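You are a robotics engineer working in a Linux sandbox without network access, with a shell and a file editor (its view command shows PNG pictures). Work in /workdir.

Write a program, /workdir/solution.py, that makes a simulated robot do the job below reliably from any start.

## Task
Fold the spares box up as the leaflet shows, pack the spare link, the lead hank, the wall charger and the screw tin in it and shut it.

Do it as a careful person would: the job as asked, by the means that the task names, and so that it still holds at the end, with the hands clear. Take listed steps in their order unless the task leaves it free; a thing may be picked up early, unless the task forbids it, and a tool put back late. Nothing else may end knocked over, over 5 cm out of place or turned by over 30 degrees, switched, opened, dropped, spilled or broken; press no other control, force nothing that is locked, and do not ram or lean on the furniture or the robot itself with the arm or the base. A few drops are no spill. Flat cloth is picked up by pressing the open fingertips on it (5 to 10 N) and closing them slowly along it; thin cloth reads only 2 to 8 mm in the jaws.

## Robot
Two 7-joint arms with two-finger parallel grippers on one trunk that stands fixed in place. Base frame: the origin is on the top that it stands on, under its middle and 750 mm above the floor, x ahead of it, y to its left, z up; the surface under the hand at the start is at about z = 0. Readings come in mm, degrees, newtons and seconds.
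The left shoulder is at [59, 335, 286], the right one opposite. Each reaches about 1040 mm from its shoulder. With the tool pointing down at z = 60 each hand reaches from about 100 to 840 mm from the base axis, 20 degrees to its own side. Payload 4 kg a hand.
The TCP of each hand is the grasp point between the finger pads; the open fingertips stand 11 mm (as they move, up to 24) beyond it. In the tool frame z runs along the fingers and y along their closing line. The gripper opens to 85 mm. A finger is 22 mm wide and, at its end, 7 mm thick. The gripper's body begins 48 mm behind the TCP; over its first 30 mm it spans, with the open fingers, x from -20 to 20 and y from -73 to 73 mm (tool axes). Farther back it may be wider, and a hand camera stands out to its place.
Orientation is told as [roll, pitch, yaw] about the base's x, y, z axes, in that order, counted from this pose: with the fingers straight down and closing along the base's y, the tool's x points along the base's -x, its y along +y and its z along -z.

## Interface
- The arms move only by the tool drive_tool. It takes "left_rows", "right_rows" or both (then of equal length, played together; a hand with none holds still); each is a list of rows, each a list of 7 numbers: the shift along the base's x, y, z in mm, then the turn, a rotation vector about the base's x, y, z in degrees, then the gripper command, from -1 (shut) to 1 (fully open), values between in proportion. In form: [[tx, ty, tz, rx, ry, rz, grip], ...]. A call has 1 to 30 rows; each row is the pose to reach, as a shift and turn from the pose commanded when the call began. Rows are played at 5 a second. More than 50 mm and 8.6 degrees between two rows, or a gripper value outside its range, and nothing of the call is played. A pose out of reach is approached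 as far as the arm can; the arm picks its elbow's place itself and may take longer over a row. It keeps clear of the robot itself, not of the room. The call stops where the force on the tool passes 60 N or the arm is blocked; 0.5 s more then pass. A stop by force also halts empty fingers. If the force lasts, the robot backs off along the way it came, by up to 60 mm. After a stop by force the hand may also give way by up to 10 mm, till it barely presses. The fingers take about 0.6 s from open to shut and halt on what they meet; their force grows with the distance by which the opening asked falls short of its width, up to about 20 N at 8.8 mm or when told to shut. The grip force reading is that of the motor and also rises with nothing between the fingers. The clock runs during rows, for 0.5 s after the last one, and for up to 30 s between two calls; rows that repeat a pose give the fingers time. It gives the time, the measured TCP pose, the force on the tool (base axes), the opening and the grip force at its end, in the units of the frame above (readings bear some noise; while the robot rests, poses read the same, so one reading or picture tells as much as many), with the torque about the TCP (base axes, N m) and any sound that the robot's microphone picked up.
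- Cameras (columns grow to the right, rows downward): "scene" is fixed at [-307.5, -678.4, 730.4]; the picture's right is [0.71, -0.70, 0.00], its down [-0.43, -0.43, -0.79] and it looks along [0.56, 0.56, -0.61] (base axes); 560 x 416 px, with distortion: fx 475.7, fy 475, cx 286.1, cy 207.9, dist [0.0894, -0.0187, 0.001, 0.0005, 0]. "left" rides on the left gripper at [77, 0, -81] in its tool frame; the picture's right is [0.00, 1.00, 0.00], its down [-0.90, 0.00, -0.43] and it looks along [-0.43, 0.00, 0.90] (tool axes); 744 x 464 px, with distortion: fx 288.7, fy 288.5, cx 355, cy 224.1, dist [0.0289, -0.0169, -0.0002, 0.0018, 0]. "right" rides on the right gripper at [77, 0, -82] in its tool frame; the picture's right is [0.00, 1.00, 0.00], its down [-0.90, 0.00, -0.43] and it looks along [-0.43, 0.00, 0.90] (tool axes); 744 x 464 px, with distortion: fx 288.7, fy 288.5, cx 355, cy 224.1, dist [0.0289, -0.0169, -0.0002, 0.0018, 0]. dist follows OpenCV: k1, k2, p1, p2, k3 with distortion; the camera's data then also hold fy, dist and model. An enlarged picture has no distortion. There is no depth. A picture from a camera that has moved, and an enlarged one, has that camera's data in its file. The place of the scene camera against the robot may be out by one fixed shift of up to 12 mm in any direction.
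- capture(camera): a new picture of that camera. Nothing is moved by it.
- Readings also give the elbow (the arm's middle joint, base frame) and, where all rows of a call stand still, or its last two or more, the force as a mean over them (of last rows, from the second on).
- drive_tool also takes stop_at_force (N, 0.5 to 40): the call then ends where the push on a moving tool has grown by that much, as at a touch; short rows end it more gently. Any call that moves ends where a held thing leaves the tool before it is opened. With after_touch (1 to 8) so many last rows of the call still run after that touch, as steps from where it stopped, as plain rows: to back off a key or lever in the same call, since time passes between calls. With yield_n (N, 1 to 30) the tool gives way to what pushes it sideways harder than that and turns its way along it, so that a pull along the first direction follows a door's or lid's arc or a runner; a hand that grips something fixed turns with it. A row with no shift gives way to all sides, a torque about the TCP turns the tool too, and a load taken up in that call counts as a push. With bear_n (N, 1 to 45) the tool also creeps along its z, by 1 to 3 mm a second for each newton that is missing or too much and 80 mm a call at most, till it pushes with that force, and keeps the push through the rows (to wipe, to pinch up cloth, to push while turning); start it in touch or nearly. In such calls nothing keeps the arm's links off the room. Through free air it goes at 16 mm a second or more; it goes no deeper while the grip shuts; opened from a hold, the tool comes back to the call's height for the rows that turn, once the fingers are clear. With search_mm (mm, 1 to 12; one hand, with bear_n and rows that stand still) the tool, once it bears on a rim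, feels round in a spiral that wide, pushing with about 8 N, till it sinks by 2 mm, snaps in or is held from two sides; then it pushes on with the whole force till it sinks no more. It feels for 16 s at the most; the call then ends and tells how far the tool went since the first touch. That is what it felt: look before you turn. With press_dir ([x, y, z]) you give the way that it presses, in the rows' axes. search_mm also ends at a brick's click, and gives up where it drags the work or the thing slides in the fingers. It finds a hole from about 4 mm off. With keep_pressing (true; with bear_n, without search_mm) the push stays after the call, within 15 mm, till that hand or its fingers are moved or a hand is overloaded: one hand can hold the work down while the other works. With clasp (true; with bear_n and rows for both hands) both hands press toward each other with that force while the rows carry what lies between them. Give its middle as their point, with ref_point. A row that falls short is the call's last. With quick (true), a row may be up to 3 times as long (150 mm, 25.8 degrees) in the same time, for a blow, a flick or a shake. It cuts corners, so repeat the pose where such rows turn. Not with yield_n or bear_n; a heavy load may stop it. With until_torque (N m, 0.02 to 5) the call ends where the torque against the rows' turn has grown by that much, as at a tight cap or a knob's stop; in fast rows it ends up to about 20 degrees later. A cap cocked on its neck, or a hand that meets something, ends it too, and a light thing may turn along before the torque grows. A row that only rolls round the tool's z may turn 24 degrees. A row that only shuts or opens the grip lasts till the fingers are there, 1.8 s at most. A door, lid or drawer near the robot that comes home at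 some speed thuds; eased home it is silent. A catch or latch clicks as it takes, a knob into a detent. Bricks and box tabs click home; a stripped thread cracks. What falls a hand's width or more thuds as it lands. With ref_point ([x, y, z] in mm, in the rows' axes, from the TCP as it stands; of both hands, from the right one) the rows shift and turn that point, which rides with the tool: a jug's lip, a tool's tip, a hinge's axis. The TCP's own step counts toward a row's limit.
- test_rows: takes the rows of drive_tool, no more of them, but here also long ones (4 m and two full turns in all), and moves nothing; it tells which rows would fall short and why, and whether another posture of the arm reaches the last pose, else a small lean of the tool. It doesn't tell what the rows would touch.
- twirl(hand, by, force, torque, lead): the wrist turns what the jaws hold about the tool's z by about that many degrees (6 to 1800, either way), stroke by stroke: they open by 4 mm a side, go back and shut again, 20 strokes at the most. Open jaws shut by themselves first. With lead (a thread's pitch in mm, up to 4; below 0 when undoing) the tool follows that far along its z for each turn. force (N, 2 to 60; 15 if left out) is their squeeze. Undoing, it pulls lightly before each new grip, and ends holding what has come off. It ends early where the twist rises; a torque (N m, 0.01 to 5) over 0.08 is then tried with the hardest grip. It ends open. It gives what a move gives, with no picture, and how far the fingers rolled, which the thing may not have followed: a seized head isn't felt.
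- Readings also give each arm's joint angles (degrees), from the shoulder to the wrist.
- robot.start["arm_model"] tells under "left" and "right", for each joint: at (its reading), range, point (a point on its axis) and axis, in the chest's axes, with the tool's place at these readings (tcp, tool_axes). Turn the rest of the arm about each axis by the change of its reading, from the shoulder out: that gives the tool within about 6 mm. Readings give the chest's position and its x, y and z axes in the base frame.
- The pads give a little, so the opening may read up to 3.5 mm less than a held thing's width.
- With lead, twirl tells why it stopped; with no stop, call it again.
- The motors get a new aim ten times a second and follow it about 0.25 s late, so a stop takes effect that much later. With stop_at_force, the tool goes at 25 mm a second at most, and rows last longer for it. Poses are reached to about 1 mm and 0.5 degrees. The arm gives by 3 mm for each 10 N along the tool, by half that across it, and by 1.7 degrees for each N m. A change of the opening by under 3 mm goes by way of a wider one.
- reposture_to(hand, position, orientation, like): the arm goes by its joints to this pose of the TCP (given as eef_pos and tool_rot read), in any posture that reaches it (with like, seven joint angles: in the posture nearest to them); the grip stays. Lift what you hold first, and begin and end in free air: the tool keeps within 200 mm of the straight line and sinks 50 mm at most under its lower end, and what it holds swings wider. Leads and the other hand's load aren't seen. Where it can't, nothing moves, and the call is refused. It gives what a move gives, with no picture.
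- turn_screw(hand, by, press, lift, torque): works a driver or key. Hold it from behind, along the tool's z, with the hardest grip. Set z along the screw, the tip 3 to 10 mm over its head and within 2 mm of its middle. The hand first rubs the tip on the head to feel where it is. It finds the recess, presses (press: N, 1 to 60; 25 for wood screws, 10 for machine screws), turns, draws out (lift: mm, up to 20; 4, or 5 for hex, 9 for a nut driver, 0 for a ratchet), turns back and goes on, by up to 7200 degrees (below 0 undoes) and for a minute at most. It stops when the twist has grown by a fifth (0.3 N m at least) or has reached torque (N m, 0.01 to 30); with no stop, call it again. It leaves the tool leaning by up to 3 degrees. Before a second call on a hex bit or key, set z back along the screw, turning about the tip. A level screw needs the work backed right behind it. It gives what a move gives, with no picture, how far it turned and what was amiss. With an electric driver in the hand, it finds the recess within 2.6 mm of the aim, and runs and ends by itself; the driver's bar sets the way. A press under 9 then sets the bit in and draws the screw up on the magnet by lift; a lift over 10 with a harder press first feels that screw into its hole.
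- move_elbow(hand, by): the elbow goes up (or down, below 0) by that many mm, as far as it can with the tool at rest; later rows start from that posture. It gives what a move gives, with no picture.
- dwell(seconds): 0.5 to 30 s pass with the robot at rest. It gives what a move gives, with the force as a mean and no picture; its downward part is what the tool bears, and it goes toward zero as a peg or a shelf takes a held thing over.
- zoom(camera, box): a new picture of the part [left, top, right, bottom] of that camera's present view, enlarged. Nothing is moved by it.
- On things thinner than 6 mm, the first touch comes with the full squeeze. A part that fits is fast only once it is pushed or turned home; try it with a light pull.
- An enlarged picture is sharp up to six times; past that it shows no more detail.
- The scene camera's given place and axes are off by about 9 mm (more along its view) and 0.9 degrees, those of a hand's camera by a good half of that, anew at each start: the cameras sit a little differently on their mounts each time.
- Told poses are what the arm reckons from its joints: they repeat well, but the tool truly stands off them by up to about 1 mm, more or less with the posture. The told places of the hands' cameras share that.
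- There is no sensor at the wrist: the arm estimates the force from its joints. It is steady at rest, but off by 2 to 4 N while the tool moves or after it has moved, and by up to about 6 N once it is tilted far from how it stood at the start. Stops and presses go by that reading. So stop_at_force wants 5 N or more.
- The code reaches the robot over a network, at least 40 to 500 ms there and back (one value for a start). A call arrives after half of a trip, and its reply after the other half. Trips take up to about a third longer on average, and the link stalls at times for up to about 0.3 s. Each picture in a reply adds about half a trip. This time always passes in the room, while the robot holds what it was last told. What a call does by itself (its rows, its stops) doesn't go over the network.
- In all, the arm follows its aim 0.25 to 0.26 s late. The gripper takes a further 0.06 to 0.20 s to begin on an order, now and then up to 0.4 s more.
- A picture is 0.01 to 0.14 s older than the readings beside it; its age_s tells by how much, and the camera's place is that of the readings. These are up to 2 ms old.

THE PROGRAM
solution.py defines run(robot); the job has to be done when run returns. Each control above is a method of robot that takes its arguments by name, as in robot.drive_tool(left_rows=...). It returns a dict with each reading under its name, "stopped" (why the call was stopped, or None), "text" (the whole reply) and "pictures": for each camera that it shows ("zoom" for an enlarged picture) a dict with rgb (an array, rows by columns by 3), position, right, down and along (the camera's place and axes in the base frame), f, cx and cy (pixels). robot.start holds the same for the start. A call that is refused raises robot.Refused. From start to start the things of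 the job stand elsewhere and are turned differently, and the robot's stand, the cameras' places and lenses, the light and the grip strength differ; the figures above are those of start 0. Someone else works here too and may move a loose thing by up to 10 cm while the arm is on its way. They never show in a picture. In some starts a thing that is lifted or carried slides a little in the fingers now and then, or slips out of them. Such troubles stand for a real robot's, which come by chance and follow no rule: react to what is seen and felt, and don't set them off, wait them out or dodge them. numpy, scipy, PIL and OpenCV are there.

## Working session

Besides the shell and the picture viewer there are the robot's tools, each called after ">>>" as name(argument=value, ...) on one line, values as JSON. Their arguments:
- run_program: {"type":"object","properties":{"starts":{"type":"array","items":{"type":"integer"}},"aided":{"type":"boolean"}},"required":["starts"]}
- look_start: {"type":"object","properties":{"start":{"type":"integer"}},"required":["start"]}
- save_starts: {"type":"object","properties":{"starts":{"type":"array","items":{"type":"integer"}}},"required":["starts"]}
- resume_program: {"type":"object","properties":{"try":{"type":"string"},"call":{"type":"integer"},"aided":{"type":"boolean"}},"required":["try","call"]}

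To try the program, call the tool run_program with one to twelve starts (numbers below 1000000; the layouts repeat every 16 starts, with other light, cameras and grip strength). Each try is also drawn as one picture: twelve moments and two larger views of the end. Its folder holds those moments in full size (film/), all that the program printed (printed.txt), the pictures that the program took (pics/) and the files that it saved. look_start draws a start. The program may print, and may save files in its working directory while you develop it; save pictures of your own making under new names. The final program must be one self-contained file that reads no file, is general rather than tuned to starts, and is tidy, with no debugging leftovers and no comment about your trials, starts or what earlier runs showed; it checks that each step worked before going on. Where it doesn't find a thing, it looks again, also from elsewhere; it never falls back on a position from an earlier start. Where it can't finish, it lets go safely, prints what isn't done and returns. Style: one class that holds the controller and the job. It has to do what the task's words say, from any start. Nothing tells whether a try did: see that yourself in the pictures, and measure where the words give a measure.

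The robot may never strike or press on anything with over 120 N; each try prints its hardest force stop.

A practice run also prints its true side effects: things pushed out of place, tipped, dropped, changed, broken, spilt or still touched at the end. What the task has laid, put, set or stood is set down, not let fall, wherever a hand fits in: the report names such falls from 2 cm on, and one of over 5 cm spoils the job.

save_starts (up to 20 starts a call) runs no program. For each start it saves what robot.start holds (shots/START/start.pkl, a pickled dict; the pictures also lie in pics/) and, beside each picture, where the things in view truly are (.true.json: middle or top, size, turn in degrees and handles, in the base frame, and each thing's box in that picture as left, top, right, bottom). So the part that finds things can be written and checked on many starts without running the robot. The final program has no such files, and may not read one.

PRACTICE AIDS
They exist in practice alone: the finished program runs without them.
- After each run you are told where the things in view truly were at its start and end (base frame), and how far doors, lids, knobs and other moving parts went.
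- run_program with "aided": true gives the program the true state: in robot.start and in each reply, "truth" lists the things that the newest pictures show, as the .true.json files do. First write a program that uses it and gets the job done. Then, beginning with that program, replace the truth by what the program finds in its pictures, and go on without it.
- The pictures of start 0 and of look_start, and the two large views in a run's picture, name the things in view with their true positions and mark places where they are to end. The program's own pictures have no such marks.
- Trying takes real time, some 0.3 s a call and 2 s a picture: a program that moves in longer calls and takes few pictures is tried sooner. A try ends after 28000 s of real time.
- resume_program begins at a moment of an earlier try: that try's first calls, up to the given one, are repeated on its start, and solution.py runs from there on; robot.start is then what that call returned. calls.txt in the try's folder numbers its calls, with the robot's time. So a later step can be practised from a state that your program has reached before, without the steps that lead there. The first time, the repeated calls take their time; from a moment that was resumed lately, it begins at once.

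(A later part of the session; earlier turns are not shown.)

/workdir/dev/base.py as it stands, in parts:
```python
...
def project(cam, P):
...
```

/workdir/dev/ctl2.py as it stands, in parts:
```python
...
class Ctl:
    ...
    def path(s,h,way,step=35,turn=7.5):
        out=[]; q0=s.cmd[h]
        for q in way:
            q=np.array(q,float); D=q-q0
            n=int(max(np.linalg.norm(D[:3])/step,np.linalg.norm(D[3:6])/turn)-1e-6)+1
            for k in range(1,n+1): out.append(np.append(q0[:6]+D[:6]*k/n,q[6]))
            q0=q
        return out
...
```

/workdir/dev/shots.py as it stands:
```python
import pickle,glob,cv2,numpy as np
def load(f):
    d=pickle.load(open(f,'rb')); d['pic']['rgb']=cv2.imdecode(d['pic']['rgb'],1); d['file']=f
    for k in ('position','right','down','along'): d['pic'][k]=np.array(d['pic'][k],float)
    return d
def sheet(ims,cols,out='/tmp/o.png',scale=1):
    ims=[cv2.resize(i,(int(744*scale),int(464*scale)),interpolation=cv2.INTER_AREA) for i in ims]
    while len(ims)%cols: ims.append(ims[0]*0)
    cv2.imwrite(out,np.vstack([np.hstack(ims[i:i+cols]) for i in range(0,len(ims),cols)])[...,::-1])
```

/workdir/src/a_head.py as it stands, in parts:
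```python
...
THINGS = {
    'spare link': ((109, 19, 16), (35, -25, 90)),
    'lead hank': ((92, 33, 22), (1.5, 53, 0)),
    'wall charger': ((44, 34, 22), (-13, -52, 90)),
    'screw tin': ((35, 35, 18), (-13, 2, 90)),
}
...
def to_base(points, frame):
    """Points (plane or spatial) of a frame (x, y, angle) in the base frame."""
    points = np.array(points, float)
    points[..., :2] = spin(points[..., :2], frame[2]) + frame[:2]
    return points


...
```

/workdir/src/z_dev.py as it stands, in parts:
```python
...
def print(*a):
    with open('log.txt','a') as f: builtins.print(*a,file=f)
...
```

View /tmp/o.png

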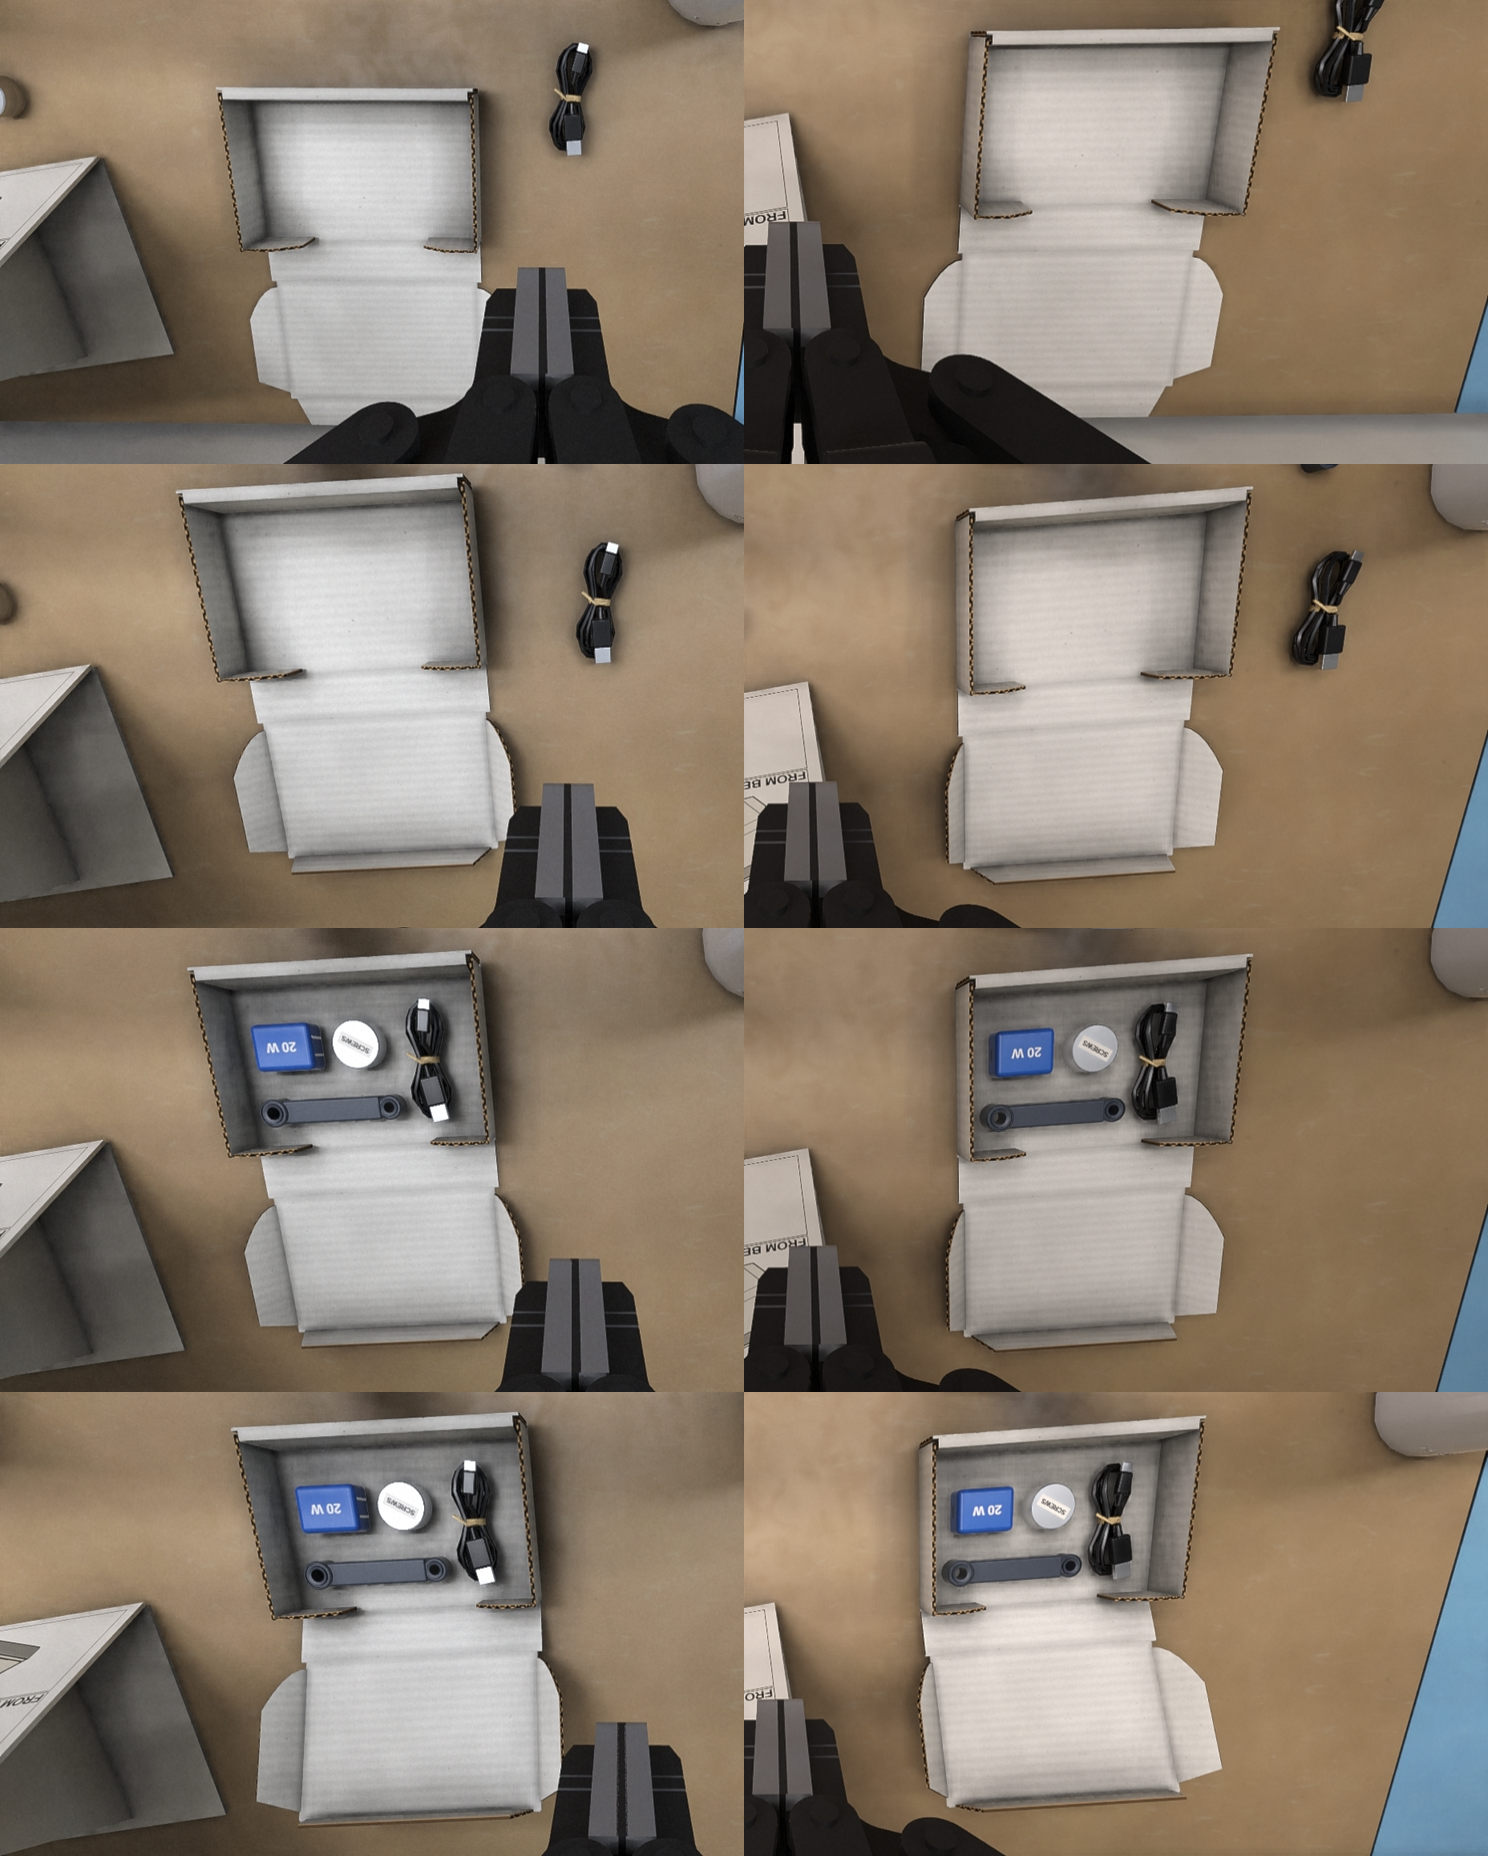

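View /tmp/o2.png

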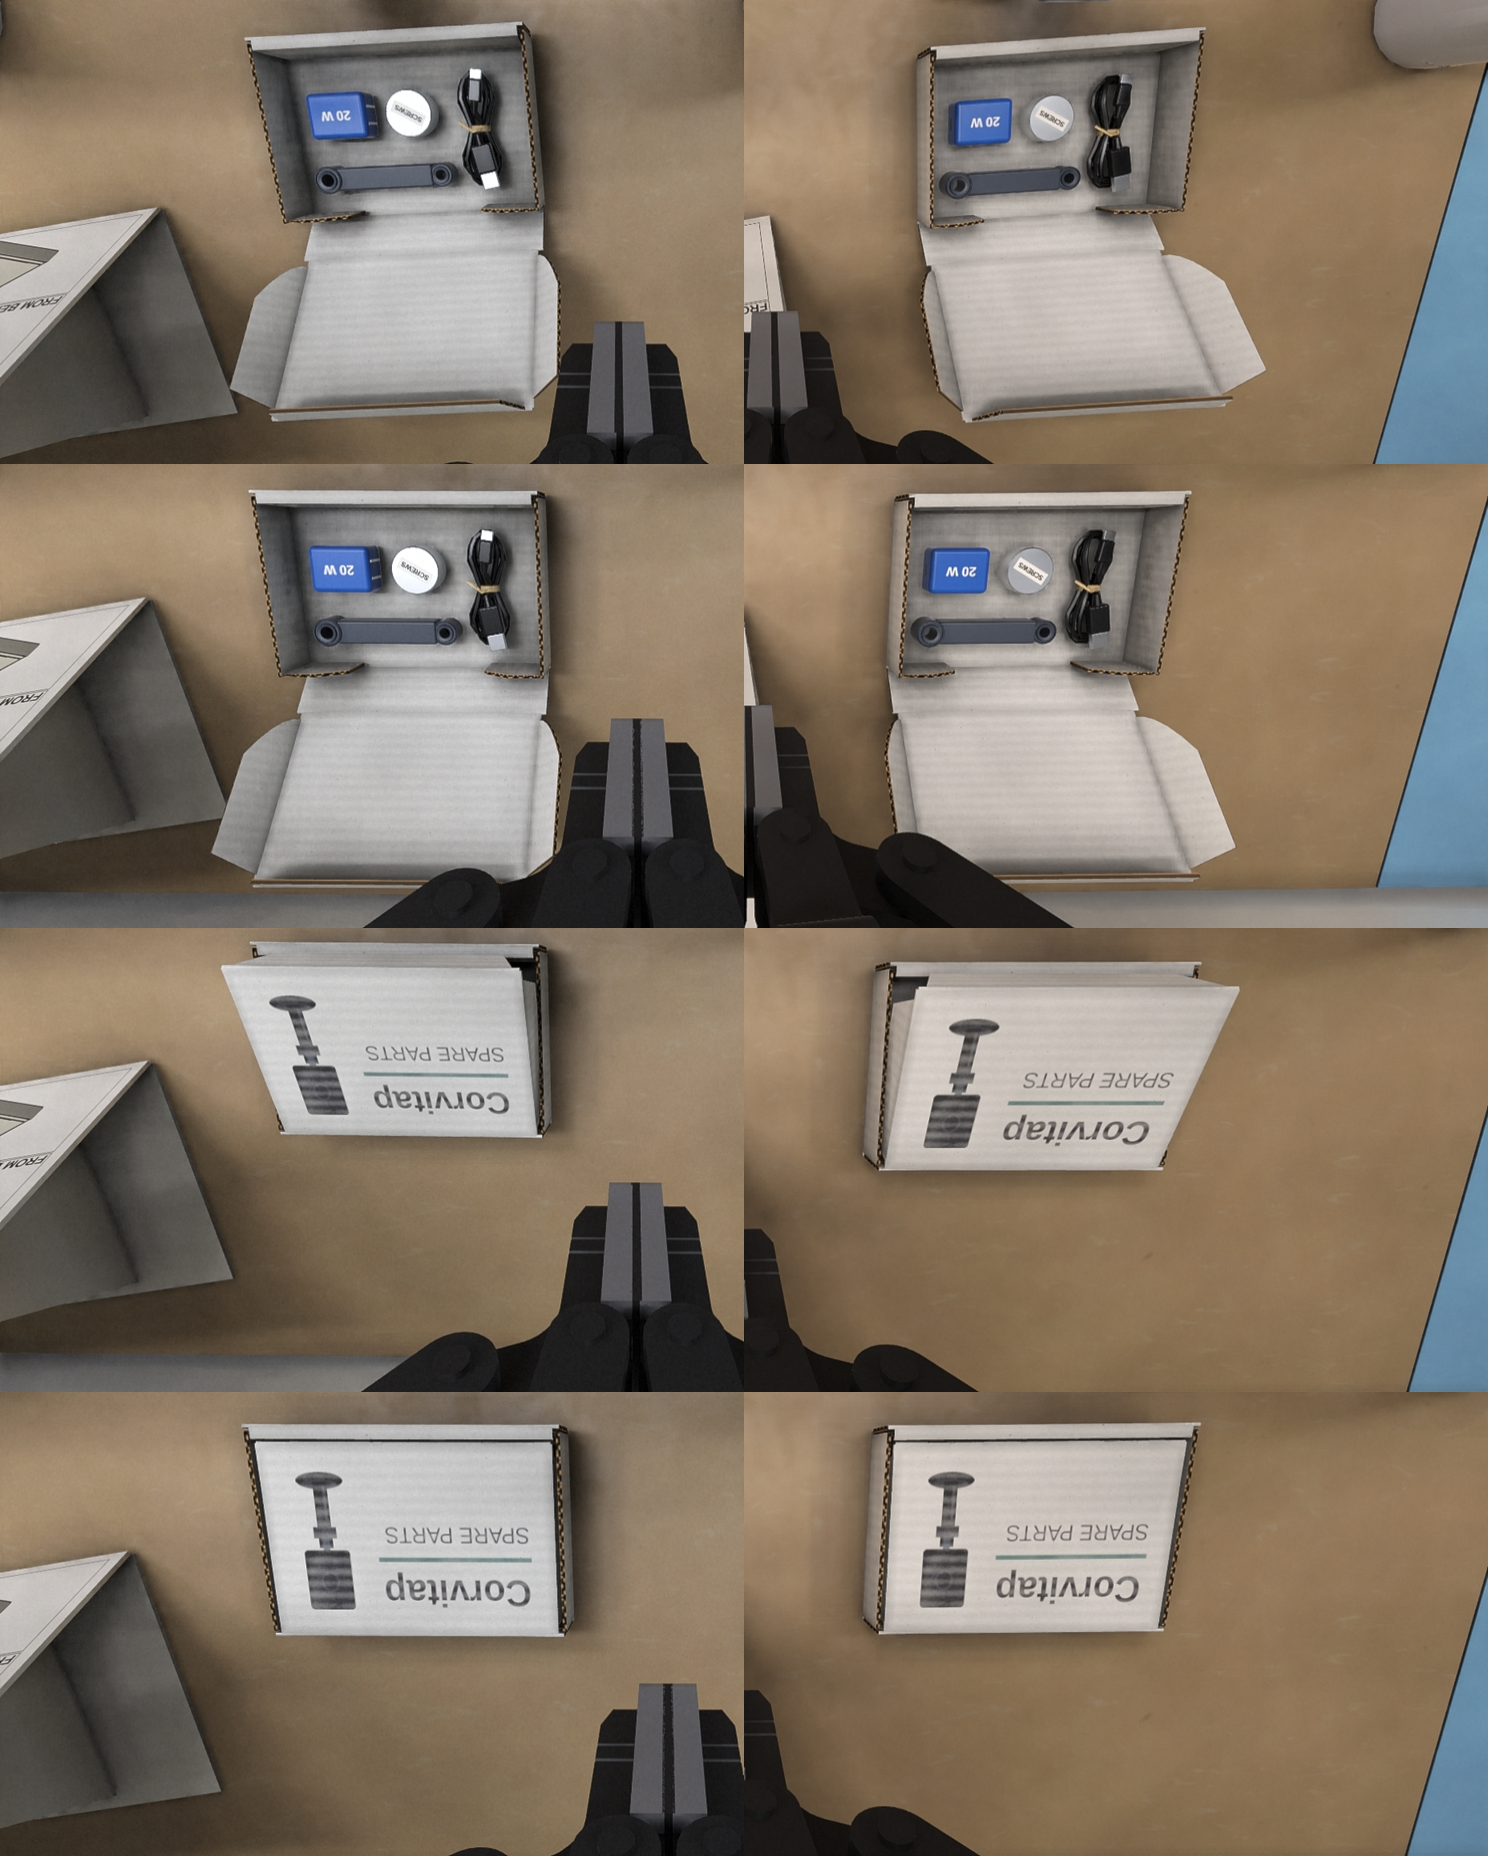

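```bash
cd /workdir; grep -l "box has moved" runs/*/log.txt; python3 - <<'E'
import sys,os; sys.path.insert(0,'/workdir/dev')
from shots import *
np.set_printoptions(suppress=True,precision=0,linewidth=200)
ims=[]
for f in sorted(glob.glob('/workdir/runs/*/shot_000.pkl')):
    d=load(f); r=f.split('/')[-2]; n=len(glob.glob(os.path.dirname(f)+'/shot_*.pkl'))
    print(r,n,d['kind'],d['aim']['left'][[0,1,2,4]],d['box'],d['leaflet'])
for r in ('067_start1','067_start3','067_start10'):
    ims+=[load(f'/workdir/runs/{r}/shot_{n:03d}.pkl')['pic']['rgb'] for n in (0,1)]
ims+=[load(f'/workdir/runs/067_start10/shot_{n:03d}.pkl')['pic']['rgb'] for n in (3,5)]
sheet(ims,2)
for f in sorted(glob.glob('/workdir/shots/*/start.pkl'),key=lambda f:int(f.split('/')[-2]))[:16]:
    s=pickle.load(open(f,'rb')); print(f.split('/')[-2],np.array(s['left_eef_pos']),np.array(s['right_eef_pos']),np.array(s['pictures']['scene']['position']))
E
```

```text
runs/063_start3/log.txt
058_start0 28 home [210. 190. 330.  12.] [169.  -8.   4.] [ 352. -424.   -1.]
058_start2 4 home [210. 190. 330.  12.] [ 161.   -3. -179.] None
061_start0 41 home [210. 190. 330.  12.] [169.  -8.   4.] [ 352. -424.   -1.]
061_start1 49 home [210. 190. 330.  12.] [194.  44.  -0.] [ 340. -305.   -2.]
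061_start2 46 home [210. 190. 330.  12.] [ 161.   -3. -179.] None
061_start5 52 home [210. 190. 330.  12.] [164. -36.   4.] [ 358. -374.    2.]
063_start0 97 home [210. 190. 330.  12.] [169.  -8.   4.] [ 352. -424.   -1.]
063_start1 66 home [210. 190. 330.  12.] [194.  44.  -0.] [ 340. -305.   -2.]
063_start10 45 home [210. 190. 330.  12.] [ 136.   -2. -178.] None
063_start12 57 home [210. 190. 330.  12.] [139. -44.  -1.] [ 350. -401.    1.]
063_start2 103 home [210. 190. 330.  12.] [ 161.   -3. -179.] None
063_start3 27 home [210. 190. 330.  12.] [166. -21. 176.] [-113.  340.  184.]
063_start5 63 home [210. 190. 330.  12.] [164. -36.   4.] [ 358. -374.    2.]
063_start9 69 home [210. 190. 330.  12.] [200. -16.  -6.] [ 368. -372.    3.]
065_start0 42 home [210. 190. 330.  12.] [169.  -8.   4.] [ 352. -424.   -1.]
065_start1 45 home [210. 190. 330.  12.] [194.  44.  -0.] [ 340. -305.   -2.]
065_start10 68 home [210. 190. 330.  12.] [ 136.   -2. -178.] None
065_start3 44 home [210. 190. 330.  12.] [166. -21. 176.] [-113.  340.  184.]
065_start4 38 home [210. 190. 330.  12.] [197.  -7. -12.] [ 357. -409.    8.]
065_start6 92 home [210. 190. 330.  12.] [188. -25.  11.] [ 327. -409.   -1.]
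066_start0 87 home [210. 190. 330.  12.] [169.  -8.   4.] [ 352. -424.   -1.]
066_start1 93 home [210. 190. 330.  12.] [194.  44.  -0.] [ 340. -305.   -2.]
066_start10 69 home [210. 190. 330.  12.] [ 136.   -2. -178.] None
066_start14 92 home [210. 190. 330.  12.] [186.  -5. 174.] [-123.  339.  179.]
066_start3 74 home [210. 190. 330.  12.] [166. -21. 176.] [-113.  340.  184.]
066_start4 72 home [210. 190. 330.  12.] [197.  -7. -12.] [ 357. -409.    8.]
066_start6 111 home [210. 190. 330.  12.] [188. -25.  11.] [ 327. -409.   -1.]
067_start0 84 home [210. 190. 330.  12.] [169.  -8.   4.] [ 352. -424.   -1.]
067_start1 86 home [210. 190. 330.  12.] [194.  44.  -0.] [ 340. -305.   -2.]
067_start10 101 home [210. 190. 330.  12.] [ 136.   -2. -178.] None
067_start14 90 home [210. 190. 330.  12.] [186.  -5. 174.] [-123.  339.  179.]
067_start3 84 home [210. 190. 330.  12.] [166. -21. 176.] [-113.  340.  184.]
067_start4 90 home [210. 190. 330.  12.] [197.  -7. -12.] [ 357. -409.    8.]
067_start6 90 home [210. 190. 330.  12.] [188. -25.  11.] [ 327. -409.   -1.]
068_start6 7 box [210. 190. 330.  12.] [152.  27.   4.] [ 327. -409.   -1.]
069_start6 5 box [210. 190. 330.  12.] [152.  27.   4.] [ 327. -409.   -1.]
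070_start6 8 box [210. 190. 330.  12.] [152.  27.   4.] [ 327. -409.   -1.]
071_start6 8 box [210. 190. 330.  12.] [152.  27.   4.] [ 327. -409.   -1.]
072_start6 8 box [210. 190. 330.  12.] [152.  27.   4.] [ 327. -409.   -1.]
073_start6 11 box [210. 190. 330.  12.] [152.  27.   4.] [ 327. -409.   -1.]
074_start17 56 home [210. 190. 330.  12.] [194.  44.  -0.] [ 340. -305.   -2.]
074_start18 92 home [210. 190. 330.  12.] [ 161.   -3. -179.] None
074_start21 100 home [210. 190. 330.  12.] [164. -36.   4.] [ 358. -374.    2.]
074_start24 99 home [210. 190. 330.  12.] [165. -33.  10.] [ 346. -382.   10.]
074_start28 98 home [210. 190. 330.  12.] [139. -44.  -1.] [ 350. -401.    1.]
074_start29 105 home [210. 190. 330.  12.] [190. -43.  20.] [ 318. -416.   -2.]
074_start30 20 home [210. 190. 330.  12.] [186.  -5. 174.] [-123.  339.  179.]
074_start31 93 home [210. 190. 330.  12.] [132. -29.  -4.] [ 367. -401.   -1.]
0 [432. 158. 342.] [ 386. -251.  317.] [-308. -678.  730.]
1 [429. 334. 319.] [376. -18. 265.] [-167. -160. 1016.]
2 [405. 218. 324.] [ 494. -226.  285.] [-95.  -4. 777.]
3 [452.  85. 232.] [ 540. -378.  241.] [847. 993. 864.]
4 [436. 150. 249.] [ 433. -154.  249.] [ -449. -1119.  1337.]
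5 [371.  61. 278.] [ 444. -312.  237.] [-370.  433. 1088.]
6 [372.  60. 315.] [ 335. -316.  284.] [ -845. -1609.  1463.]
7 [425. 175. 342.] [ 396. -234.  342.] [-549. -842.  985.]
8 [372.  54. 251.] [ 389. -245.  318.] [-185. -906. 1069.]
9 [434. 152. 329.] [ 413. -201.  333.] [-453.  460.  360.]
10 [453.  74. 232.] [ 484. -249.  331.] [ 483.  847. 1170.]
11 [402. 224. 342.] [ 426. -172.  291.] [ -718. -1239.  1056.]
12 [374.  40. 312.] [ 383. -254.  309.] [-278.  431.  625.]
13 [371.  64. 306.] [ 362. -283.  342.] [ -518. -1212.  1184.]
14 [442. 131. 323.] [ 476. -262.  301.] [1052.  897. 1358.]
15 [370.  67. 278.] [ 399. -229.  290.] [-754.  764. 1245.]
```

View /tmp/o.png

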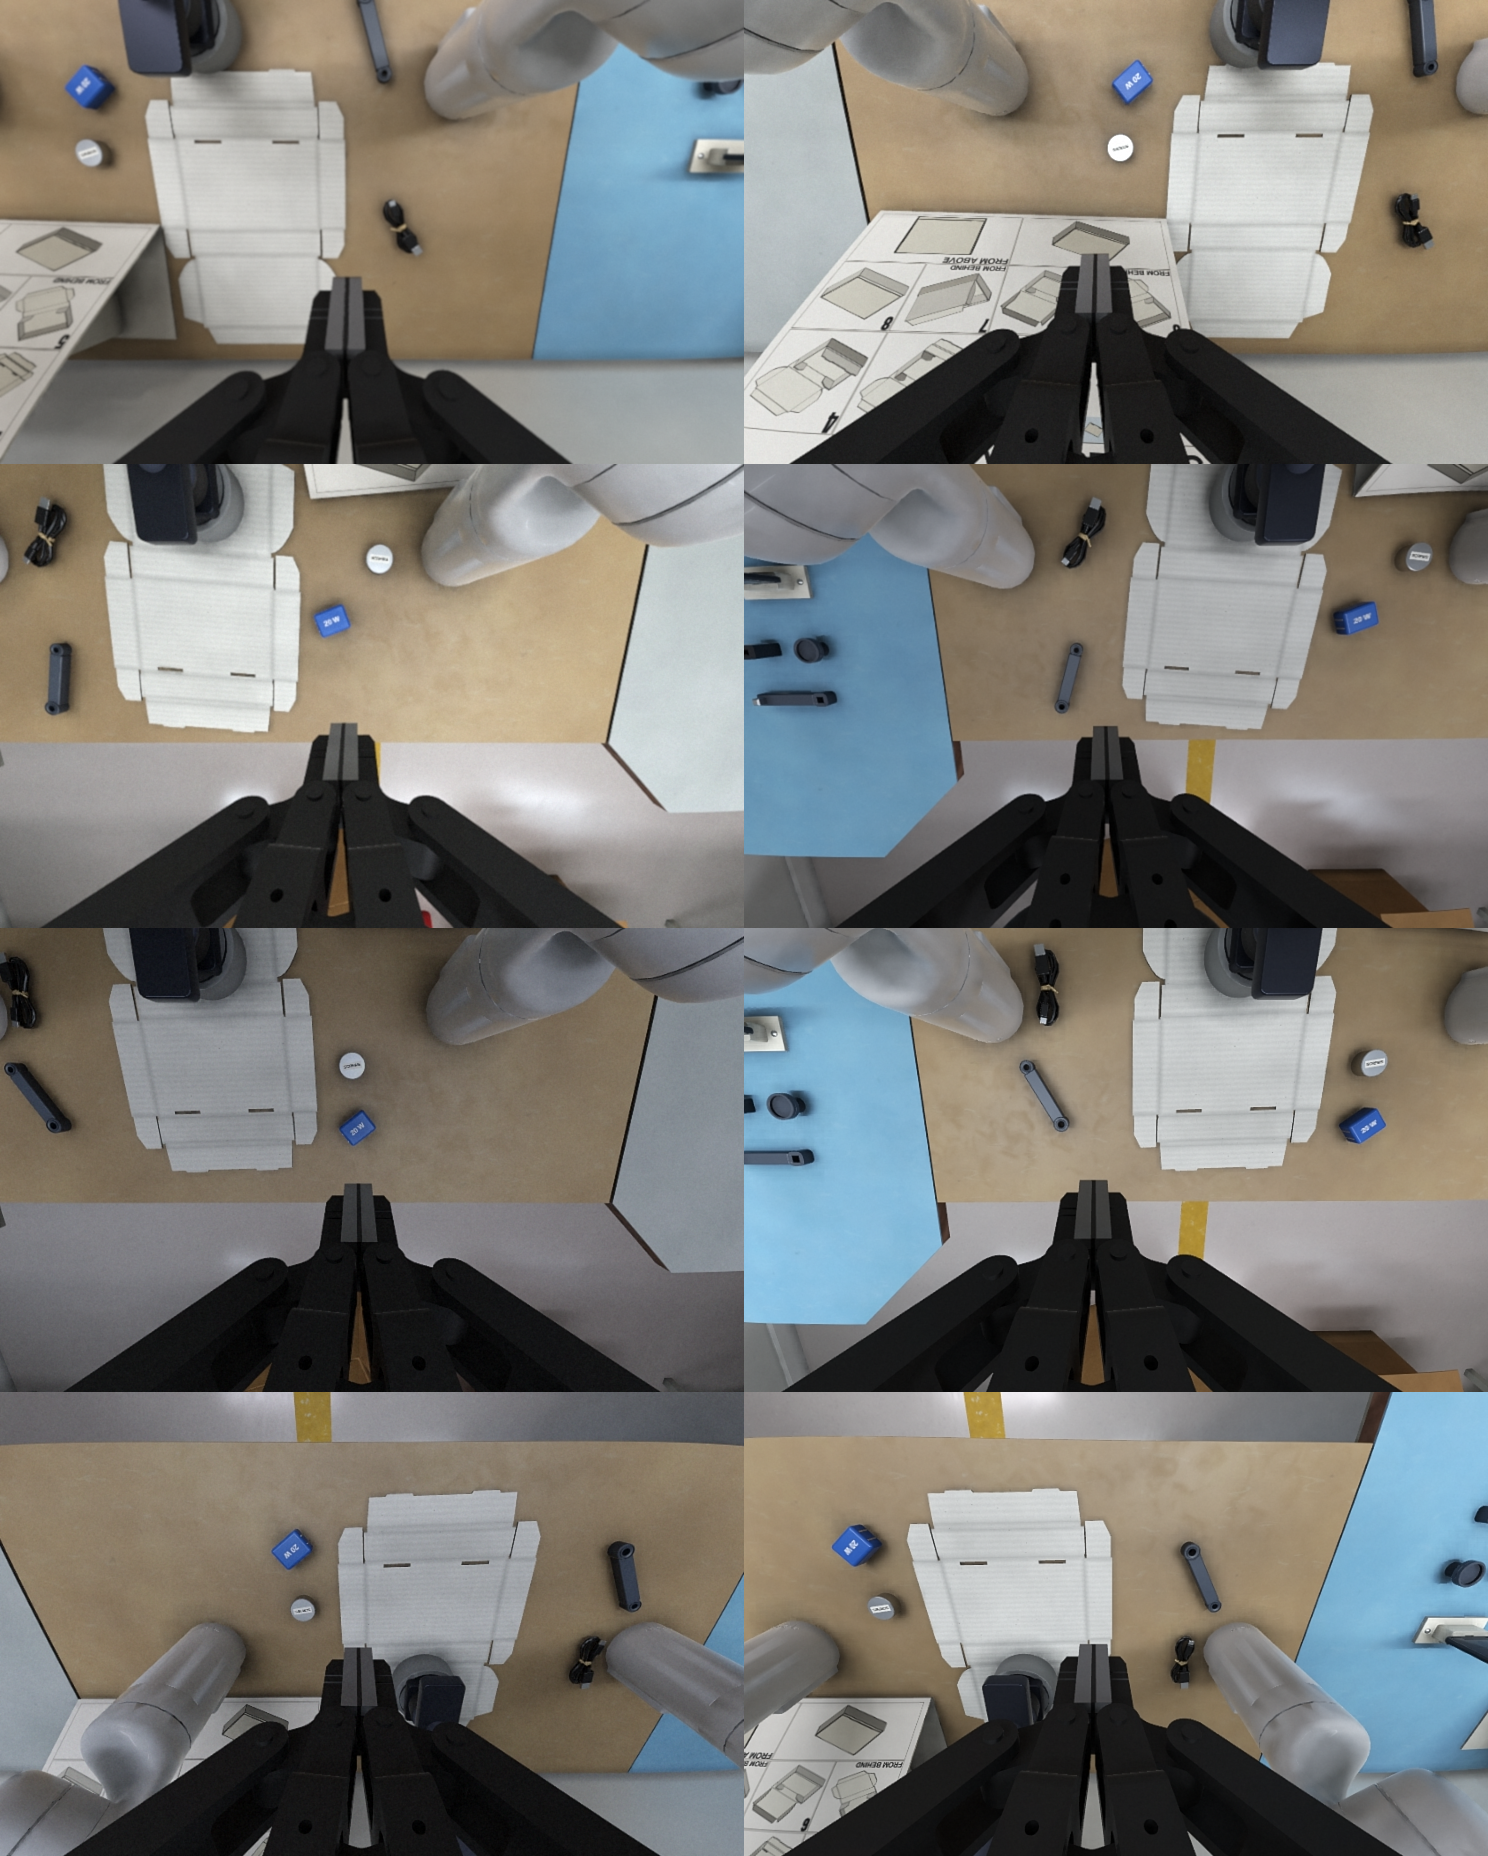

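```bash
cd /workdir; grep -B12 -A3 "box has moved" runs/063_start3/log.txt | cut -c1-170; python3 - <<'E'
import sys,os; sys.path.insert(0,'/workdir/dev')
from shots import *
from base import project
exec(open('src/a_head.py').read()); exec(open('src/b_model.py').read())
np.set_printoptions(suppress=True,precision=2,linewidth=200)
seen=set()
for f in sorted(glob.glob('/workdir/runs/*/shot_00[01].pkl')):
    d=load(f); r=f.split('/')[-2]; key=(r.split('_')[1],d['hand'])
    if d['kind']!='home' or key in seen: continue
    seen.add(key); p=d['pic']; im=cv2.blur(p['rgb'].astype(float),(5,5))
    def at(P):
        u,v=project(p,P).round().astype(int); return im[v,u] if 0<=u<744 and 0<=v<464 else np.full(3,np.nan)
    card=at(to_base([0,0,3],d['box'])); R,G,B=np.moveaxis(im,-1,0); q=(B+1)/(R+1); m=(q<.78)&(R>60); 
    print(key,'card',card.round(),'%.2f'%(card[2]/card[0]),'table',np.median(im[m],0).round(),np.percentile(q[m],[5,50,95]),*[(k[-4:],at(to_base([o,0,THINGS[k][0][2]],d['things'][k])).round()) for k,o in zip(THINGS,(0,20,-14,0)) if k in d['things']])
E
```

```text
 121 r swing True [ 210. -190.  330.   -0.] -> [ 139.4   81.2  140.  -184.5    0.     0. ] dt 13.4 e [ 0.1  0.3 -0.1 -0.2  0.1  0.1] dq [ 2.  0.  3. -1. -2. -0.  2.]
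 122 r p(35,-100,136) e(-0,0,0) F(2,-0,0) w36 g0   >> 
 124 r p(35,-100,36) e(0,0,0) F(1,-1,-0) w36 g0   >> 
 126 r p(35,-97,36) e(-0,-0,-0) F(1,0,-1) w3 g40   >> SR=90
 129 r p(-9,-137,36) e(0,0,-0) F(0,-1,0) w3 g39   >>  box[221.7  17.8 180. ]
 130 r p(35,-100,36) e(0,0,-1) F(1,1,0) w36 g0   >> SR=84 box[ 221.9   18.2 -180. ]
 132 r p(35,-100,140) e(-0,0,0) F(1,0,0) w0 g36   >> 
 145 r swing True [ 187.   118.1  140.  -180. ] -> [ 210. -190.  330.   -0.   12.   -0.] dt 13.0 e [-0.1  0.6 -0.3 -0.1  0.   0.2] dq [-0.  0. -0. -0.  0.  0.  0.]
 147 l swing True [300. 300. 350.  30.] -> [210. 190. 330.   0.  12.   0.] dt 1.9 e [-0.5  0.  -0.4 -0.   0.1 -0.1] dq [-2.  0. -2. -0. -0.  0.  1.]
  cast right start [-20.  112.1  30.4 180.    0.    4.8  60. ] hold [-23.3 -56.6  26.  225.   -8.  -16.    0. ] press None box [222.   18.2 180. ] cpu 1.9
 151 l swing True [210. 190. 330.   0.] -> [245.3  74.8 140.   45.    8.   16. ] dt 4.2 e [-0.  -0.3 -0.3 -0.1  0.  -0.3] dq [ 1.  1.  1. -1.  1.  0. -1.]
 152 l p(-23,-57,126) e(0,-0,-0) F(1,-1,1) w0 g36   >> 
While trying to fold the left side: the box has moved.
time: 152.2
left_eef_pos: [245.0, 75.0, 125.5]
left_tool_rot: [-5.6, 16.7, 44.0]
--
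right_grip_force: 36.4
right_joint angles: [32.7, -6.7, -0.4, 109.9, -6.4, 87.1, 147.7]
right_elbow: [21.1, -360.9, 704.2]
left joints allow a turn about the tool's z of: [160.0, -320.0]
chest position: [-0.0, -0.1, 285.9]
chest axes: [[1.0, 0.0, 0.0], [0.0, 1.0, 0.0], [0.0, 0.0, 1.0]]
 154 l p(-24,-57,141) e(-0,-0,1) F(0,-1,-1) w0 g36   >> 
 157 l swing True [245.3  74.8 140.   45. ] -> [210. 190. 330.   0.  12.   0.] dt 3.6 e [-0.2 -0.5  0.   0.  -0.1  0. ] dq [-4. -0. -3. -0. -0.  0.  1.]
  seen {'SR': 83.6, 'eRF': -37.5, 'eRB': -37.5}
  cast right start [-20.  112.1  30.4 180.    0.    4.8  60. ] hold [-23.3 -56.6  26.  225.   -8.  -16.    0. ] press None box [222.   18.2 180. ] cpu 0.6
 162 l swing True [210. 190. 330.   0.] -> [245.3  74.8 140.   45.    8.   16. ] dt 4.8 e [-0.  -0.2  0.1 -0.3  0.1  0. ] dq [ 0.  1.  1. -1.  1.  0.  0.]
 163 l p(-23,-57,126) e(0,-0,0) F(1,-0,1) w0 g36   >> 
While trying to fold the left side: the box has moved.
time: 163.1
left_eef_pos: [245.0, 75.2, 126.3]
left_tool_rot: [-5.9, 17.0, 43.8]
--
right_grip_force: 36.6
right_joint angles: [32.7, -6.7, -0.3, 109.9, -6.4, 87.1, 147.7]
right_elbow: [21.1, -360.9, 704.2]
left joints allow a turn about the tool's z of: [160.0, -320.0]
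chest position: [-0.0, -0.1, 285.9]
chest axes: [[1.0, 0.0, 0.0], [0.0, 1.0, 0.0], [0.0, 0.0, 1.0]]
 164 l p(-23,-57,140) e(0,-0,0) F(1,-1,-1) w0 g36   >> 
 168 l swing True [245.3  74.8 140.   45. ] -> [210. 190. 330.   0.  12.   0.] dt 3.7 e [-0.2 -0.1  0.   0.1 -0.   0. ] dq [-3.  0. -2. -0. -0.  0.  1.]
  seen {'SR': 83.6, 'eRF': -37.5, 'eRB': -37.5}
  cast right start [-20.  112.1  30.4 180.    0.    4.8  60. ] hold [-23.3 -56.6  26.  225.   -8.  -16.    0. ] press None box [222.   18.2 180. ] cpu 0.6
 173 l swing True [210. 190. 330.   0.] -> [245.3  74.8 140.   45.    8.   16. ] dt 4.7 e [-0.3  0.2 -0.1  0.   0.  -0.1] dq [ 1.  1.  1. -1.  1.  0. -0.]
 174 l p(-22,-56,126) e(1,0,0) F(1,-0,0) w0 g36   >> 
While trying to fold the left side: the box has moved.
time: 173.9
left_eef_pos: [244.5, 74.6, 126.0]
left_tool_rot: [-5.7, 16.9, 44.2]
--
right_grip_force: 36.3
right_joint angles: [32.7, -6.7, -0.4, 109.9, -6.4, 87.1, 147.7]
right_elbow: [21.1, -360.9, 704.2]
left joints allow a turn about the tool's z of: [160.0, -320.0]
chest position: [-0.0, -0.1, 285.9]
chest axes: [[1.0, 0.0, 0.0], [0.0, 1.0, 0.0], [0.0, 0.0, 1.0]]
 175 l p(-23,-56,140) e(0,1,-0) F(1,-0,-0) w0 g36   >> 
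 179 l swing True [245.3  74.8 140.   45. ] -> [210. 190. 330.   0.  12.   0.] dt 3.7 e [-0.2  0.6  0.3  0.3 -0.3 -0. ] dq [-4. -0. -3. -0. -0.  0.  0.]
  seen {'SR': 83.6, 'eRF': -37.5, 'eRB': -37.5}
  cast right start [-20.  112.1  30.4 180.    0.    4.8  60. ] hold [-23.3 -56.6  26.  225.   -8.  -16.    0. ] press None box [222.   18.2 180. ] cpu 0.7
 184 l swing True [210. 190. 330.   0.] -> [245.3  74.8 140.   45.    8.   16. ] dt 4.9 e [ 0.5  0.5  0.  -0.1  0.1  0.1] dq [ 1.  1.  2. -1. -1.  0.  2.]
 185 l p(-23,-57,126) e(0,-1,-0) F(1,-1,-0) w0 g36   >> 
While trying to fold the left side: the box has moved.
time: 184.9
left_eef_pos: [244.9, 75.4, 125.6]
left_tool_rot: [-5.9, 17.2, 44.0]
('start0', 'left') card [211. 208. 201.] 0.95 table [140. 119.  89.] [0.6  0.65 0.7 ] ('link', array([62., 60., 60.])) ('hank', array([33., 33., 33.])) ('rger', array([ 48.,  74., 131.])) (' tin', array([182., 178., 171.]))
('start0', 'right') card [158. 155. 147.] 0.93 table [107.  90.  68.] [0.57 0.61 0.69] ('link', array([90., 73., 50.])) ('hank', array([104.,  86.,  61.])) ('rger', array([103.,  91.,  81.])) (' tin', array([173., 173., 168.]))
('start2', 'left') card [175. 173. 167.] 0.95 table [139. 118.  89.] [0.6  0.65 0.7 ] ('link', array([82., 79., 77.])) ('hank', array([34., 31., 26.])) ('rger', array([ 79., 106., 165.])) (' tin', array([160., 158., 154.]))
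('start2', 'right') card [212. 201. 188.] 0.88 table [156. 126.  94.] [0.4  0.61 0.73] ('link', array([113., 112., 116.])) ('hank', array([42., 39., 36.])) ('rger', array([ 71.,  99., 163.])) (' tin', array([159., 151., 146.]))
('start1', 'left') card [203. 203. 199.] 0.98 table [146. 125.  98.] [0.63 0.68 0.73] ('link', array([105., 112., 124.])) ('hank', array([32., 33., 34.])) ('rger', array([ 50.,  69., 118.])) (' tin', array([178., 181., 183.]))
('start1', 'right') card [219. 222. 219.] 1.00 table [156. 137. 109.] [0.64 0.7  0.75] ('link', array([ 98., 107., 122.])) ('hank', array([21., 19., 17.])) ('rger', array([104., 141., 217.])) (' tin', array([253., 254., 254.]))
('start5', 'left') card [190. 189. 183.] 0.97 table [131. 113.  86.] [0.62 0.67 0.72] ('link', array([ 91.,  97., 105.])) ('hank', array([29., 31., 30.])) ('rger', array([ 70., 101., 164.])) (' tin', array([169., 169., 162.]))
('start5', 'right') card [187. 187. 180.] 0.96 table [125. 107.  80.] [0.61 0.65 0.71] ('link', array([71., 77., 87.])) ('hank', array([22., 22., 21.])) ('rger', array([ 68., 103., 168.])) (' tin', array([187., 189., 187.]))
('start10', 'left') card [146. 149. 153.] 1.05 table [117. 103.  85.] [0.68 0.73 0.78] ('link', array([54., 61., 75.])) ('hank', array([13., 15., 16.])) ('rger', array([ 50.,  79., 140.])) (' tin', array([164., 170., 180.]))
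('start10', 'right') card [197. 201. 201.] 1.02 table [155. 137. 110.] [0.57 0.72 0.77] ('link', array([116., 127., 142.])) ('hank', array([21., 22., 23.])) ('rger', array([ 55.,  96., 179.])) (' tin', array([179., 186., 192.]))
('start12', 'left') card [174. 175. 174.] 1.00 table [135. 118.  97.] [0.65 0.71 0.77] ('link', array([74., 80., 93.])) ('hank', array([38., 38., 40.])) ('rger', array([ 76., 103., 161.])) (' tin', array([156., 157., 158.]))
('start12', 'right') card [192. 192. 190.] 0.99 table [150. 129. 100.] [0.63 0.68 0.75] ('link', array([27., 27., 29.])) ('hank', array([24., 23., 22.])) ('rger', array([ 77., 110., 180.])) (' tin', array([184., 185., 184.]))
('start3', 'left') card [224. 227. 225.] 1.01 table [172. 153. 125.] [0.65 0.71 0.76] ('link', array([76., 84., 98.])) ('hank', array([37., 38., 39.])) ('rger', array([162., 185., 233.])) (' tin', array([200., 204., 204.]))
('start3', 'right') card [178. 180. 181.] 1.02 table [130. 114.  93.] [0.65 0.71 0.75] ('link', array([78., 83., 94.])) ('hank', array([24., 25., 27.])) ('rger', array([117., 137., 182.])) (' tin', array([149., 151., 152.]))
('start9', 'left') card [233. 237. 237.] 1.02 table [162. 143. 116.] [0.68 0.72 0.77] ('link', array([ 86.,  96., 109.])) ('hank', array([34., 34., 34.])) ('rger', array([ 64., 108., 190.])) (' tin', array([210., 214., 220.]))
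('start9', 'right') card [222. 233. 232.] 1.04 table [148. 134. 103.] [0.68 0.71 0.78] ('link', array([117., 110.,  90.])) ('hank', array([68., 64., 53.])) ('rger', array([78., 80., 84.])) (' tin', array([252., 254., 254.]))
('start4', 'left') card [220. 214. 195.] 0.89 table [158. 130.  92.] [0.55 0.6  0.77] ('link', array([115., 117., 117.])) ('hank', array([40., 38., 35.])) ('rger', array([116., 137., 178.])) (' tin', array([211., 206., 192.]))
('start4', 'right') card [226. 220. 199.] 0.88 table [163. 135.  98.] [0.54 0.6  0.74] ('link', array([108., 104.,  94.])) ('hank', array([33., 31., 27.])) ('rger', array([120., 146., 189.])) (' tin', array([207., 203., 186.]))
('start6', 'left') card [194. 187. 172.] 0.89 table [141. 117.  86.] [0.56 0.61 0.73] ('link', array([110., 111., 114.])) ('hank', array([35., 34., 32.])) ('rger', array([110., 124., 161.])) (' tin', array([145., 132., 114.]))
('start6', 'right') card [196. 189. 172.] 0.88 table [150. 124.  88.] [0.54 0.59 0.7 ] ('link', array([ 97.,  98., 101.])) ('hank', array([28., 28., 26.])) ('rger', array([ 63.,  93., 153.])) (' tin', array([191., 185., 171.]))
('start14', 'left') card [217. 223. 221.] 1.01 table [166. 148. 117.] [0.65 0.71 0.76] ('link', array([39., 42., 45.])) ('hank', array([24., 24., 24.])) ('rger', array([125., 155., 213.])) (' tin', array([242., 252., 252.]))
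('start14', 'right') card [217. 214. 207.] 0.95 table [166. 143. 111.] [0.45 0.67 0.71] ('link', array([106., 111., 120.])) ('hank', array([42., 42., 42.])) ('rger', array([36., 53., 93.])) (' tin', array([187., 188., 187.]))
('start17', 'left') card [203. 201. 192.] 0.95 table [145. 123.  94.] [0.61 0.65 0.71] ('link', array([ 99., 100., 101.])) ('hank', array([30., 30., 29.])) ('rger', array([ 70., 105., 176.])) (' tin', array([202., 202., 199.]))
('start17', 'right') card [218. 218. 217.] 1.00 table [157. 136. 109.] [0.64 0.69 0.74] ('link', array([ 84.,  90., 101.])) ('hank', array([27., 27., 28.])) ('rger', array([ 91., 131., 216.])) (' tin', array([213., 213., 214.]))
('start18', 'left') card [247. 241. 227.] 0.92 table [196. 170. 128.] [0.58 0.66 0.72] ('link', array([93., 94., 98.])) ('hank', array([28., 24., 21.])) ('rger', array([139., 171., 228.])) (' tin', array([205., 204., 198.]))
('start18', 'right') card [255. 255. 248.] 0.97 table [216. 183. 138.] [0.39 0.65 0.72] ('link', array([153., 154., 159.])) ('hank', array([46., 44., 42.])) ('rger', array([119., 162., 242.])) (' tin', array([220., 215., 210.]))
('start21', 'left') card [236. 227. 213.] 0.90 table [177. 145. 108.] [0.57 0.62 0.73] ('link', array([86., 80., 77.])) ('hank', array([112., 104.,  97.])) ('rger', array([ 38.,  57., 101.])) (' tin', array([233., 227., 221.]))
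('start21', 'right') card [229. 214. 197.] 0.86 table [167. 132.  98.] [0.53 0.6  0.75] ('link', array([107.,  97.,  92.])) ('hank', array([29., 27., 26.])) ('rger', array([ 89.,  91., 115.])) (' tin', array([227., 218., 208.]))
('start24', 'left') card [215. 215. 215.] 1.00 table [148. 128. 104.] [0.64 0.71 0.76] ('link', array([107., 114., 129.])) ('hank', array([36., 37., 39.])) ('rger', array([ 72., 110., 189.])) (' tin', array([192., 194., 198.]))
('start24', 'right') card [232. 224. 217.] 0.93 table [162. 134. 106.] [0.6  0.65 0.72] ('link', array([125., 112., 103.])) ('hank', array([39., 35., 32.])) ('rger', array([ 85., 122., 197.])) (' tin', array([229., 225., 222.]))
('start28', 'left') card [199. 196. 190.] 0.95 table [139. 115.  88.] [0.59 0.65 0.7 ] ('link', array([72., 75., 84.])) ('hank', array([35., 33., 32.])) ('rger', array([115., 134., 195.])) (' tin', array([208., 203., 199.]))
('start28', 'right') card [203. 192. 180.] 0.88 table [141. 113.  83.] [0.54 0.59 0.73] ('link', array([68., 64., 65.])) ('hank', array([27., 25., 23.])) ('rger', array([ 85., 112., 171.])) (' tin', array([205., 198., 187.]))
('start29', 'left') card [224. 228. 216.] 0.97 table [152. 135. 102.] [0.6  0.68 0.73] ('link', array([108., 117., 122.])) ('hank', array([39., 41., 39.])) ('rger', array([ 89., 134., 208.])) (' tin', array([208., 213., 208.]))
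('start29', 'right') card [212. 212. 204.] 0.96 table [145. 125.  94.] [0.61 0.66 0.73] ('link', array([76., 76., 73.])) ('hank', array([34., 32., 27.])) ('rger', array([106., 140., 200.])) (' tin', array([202., 202., 200.]))
('start30', 'left') card [207. 214. 214.] 1.03 table [159. 141. 112.] [0.66 0.72 0.77] ('link', array([116., 110.,  99.])) ('hank', array([30., 31., 31.])) ('rger', array([ 73., 114., 192.])) (' tin', array([220., 230., 236.]))
('start30', 'right') card [232. 234. 229.] 0.99 table [172. 150. 119.] [0.46 0.7  0.74] ('link', array([111., 119., 130.])) ('hank', array([34., 34., 34.])) ('rger', array([ 96., 134., 212.])) (' tin', array([212., 212., 210.]))
('start31', 'left') card [205. 207. 208.] 1.01 table [144. 128. 104.] [0.67 0.72 0.77] ('link', array([101., 107., 120.])) ('hank', array([36., 36., 36.])) ('rger', array([ 46.,  88., 175.])) (' tin', array([177., 183., 191.]))
('start31', 'right') card [170. 176. 179.] 1.06 table [116. 104.  83.] [0.7  0.73 0.77] ('link', array([50., 56., 67.])) ('hank', array([9., 9., 9.])) ('rger', array([131., 150., 188.])) (' tin', array([201., 208., 213.]))
```

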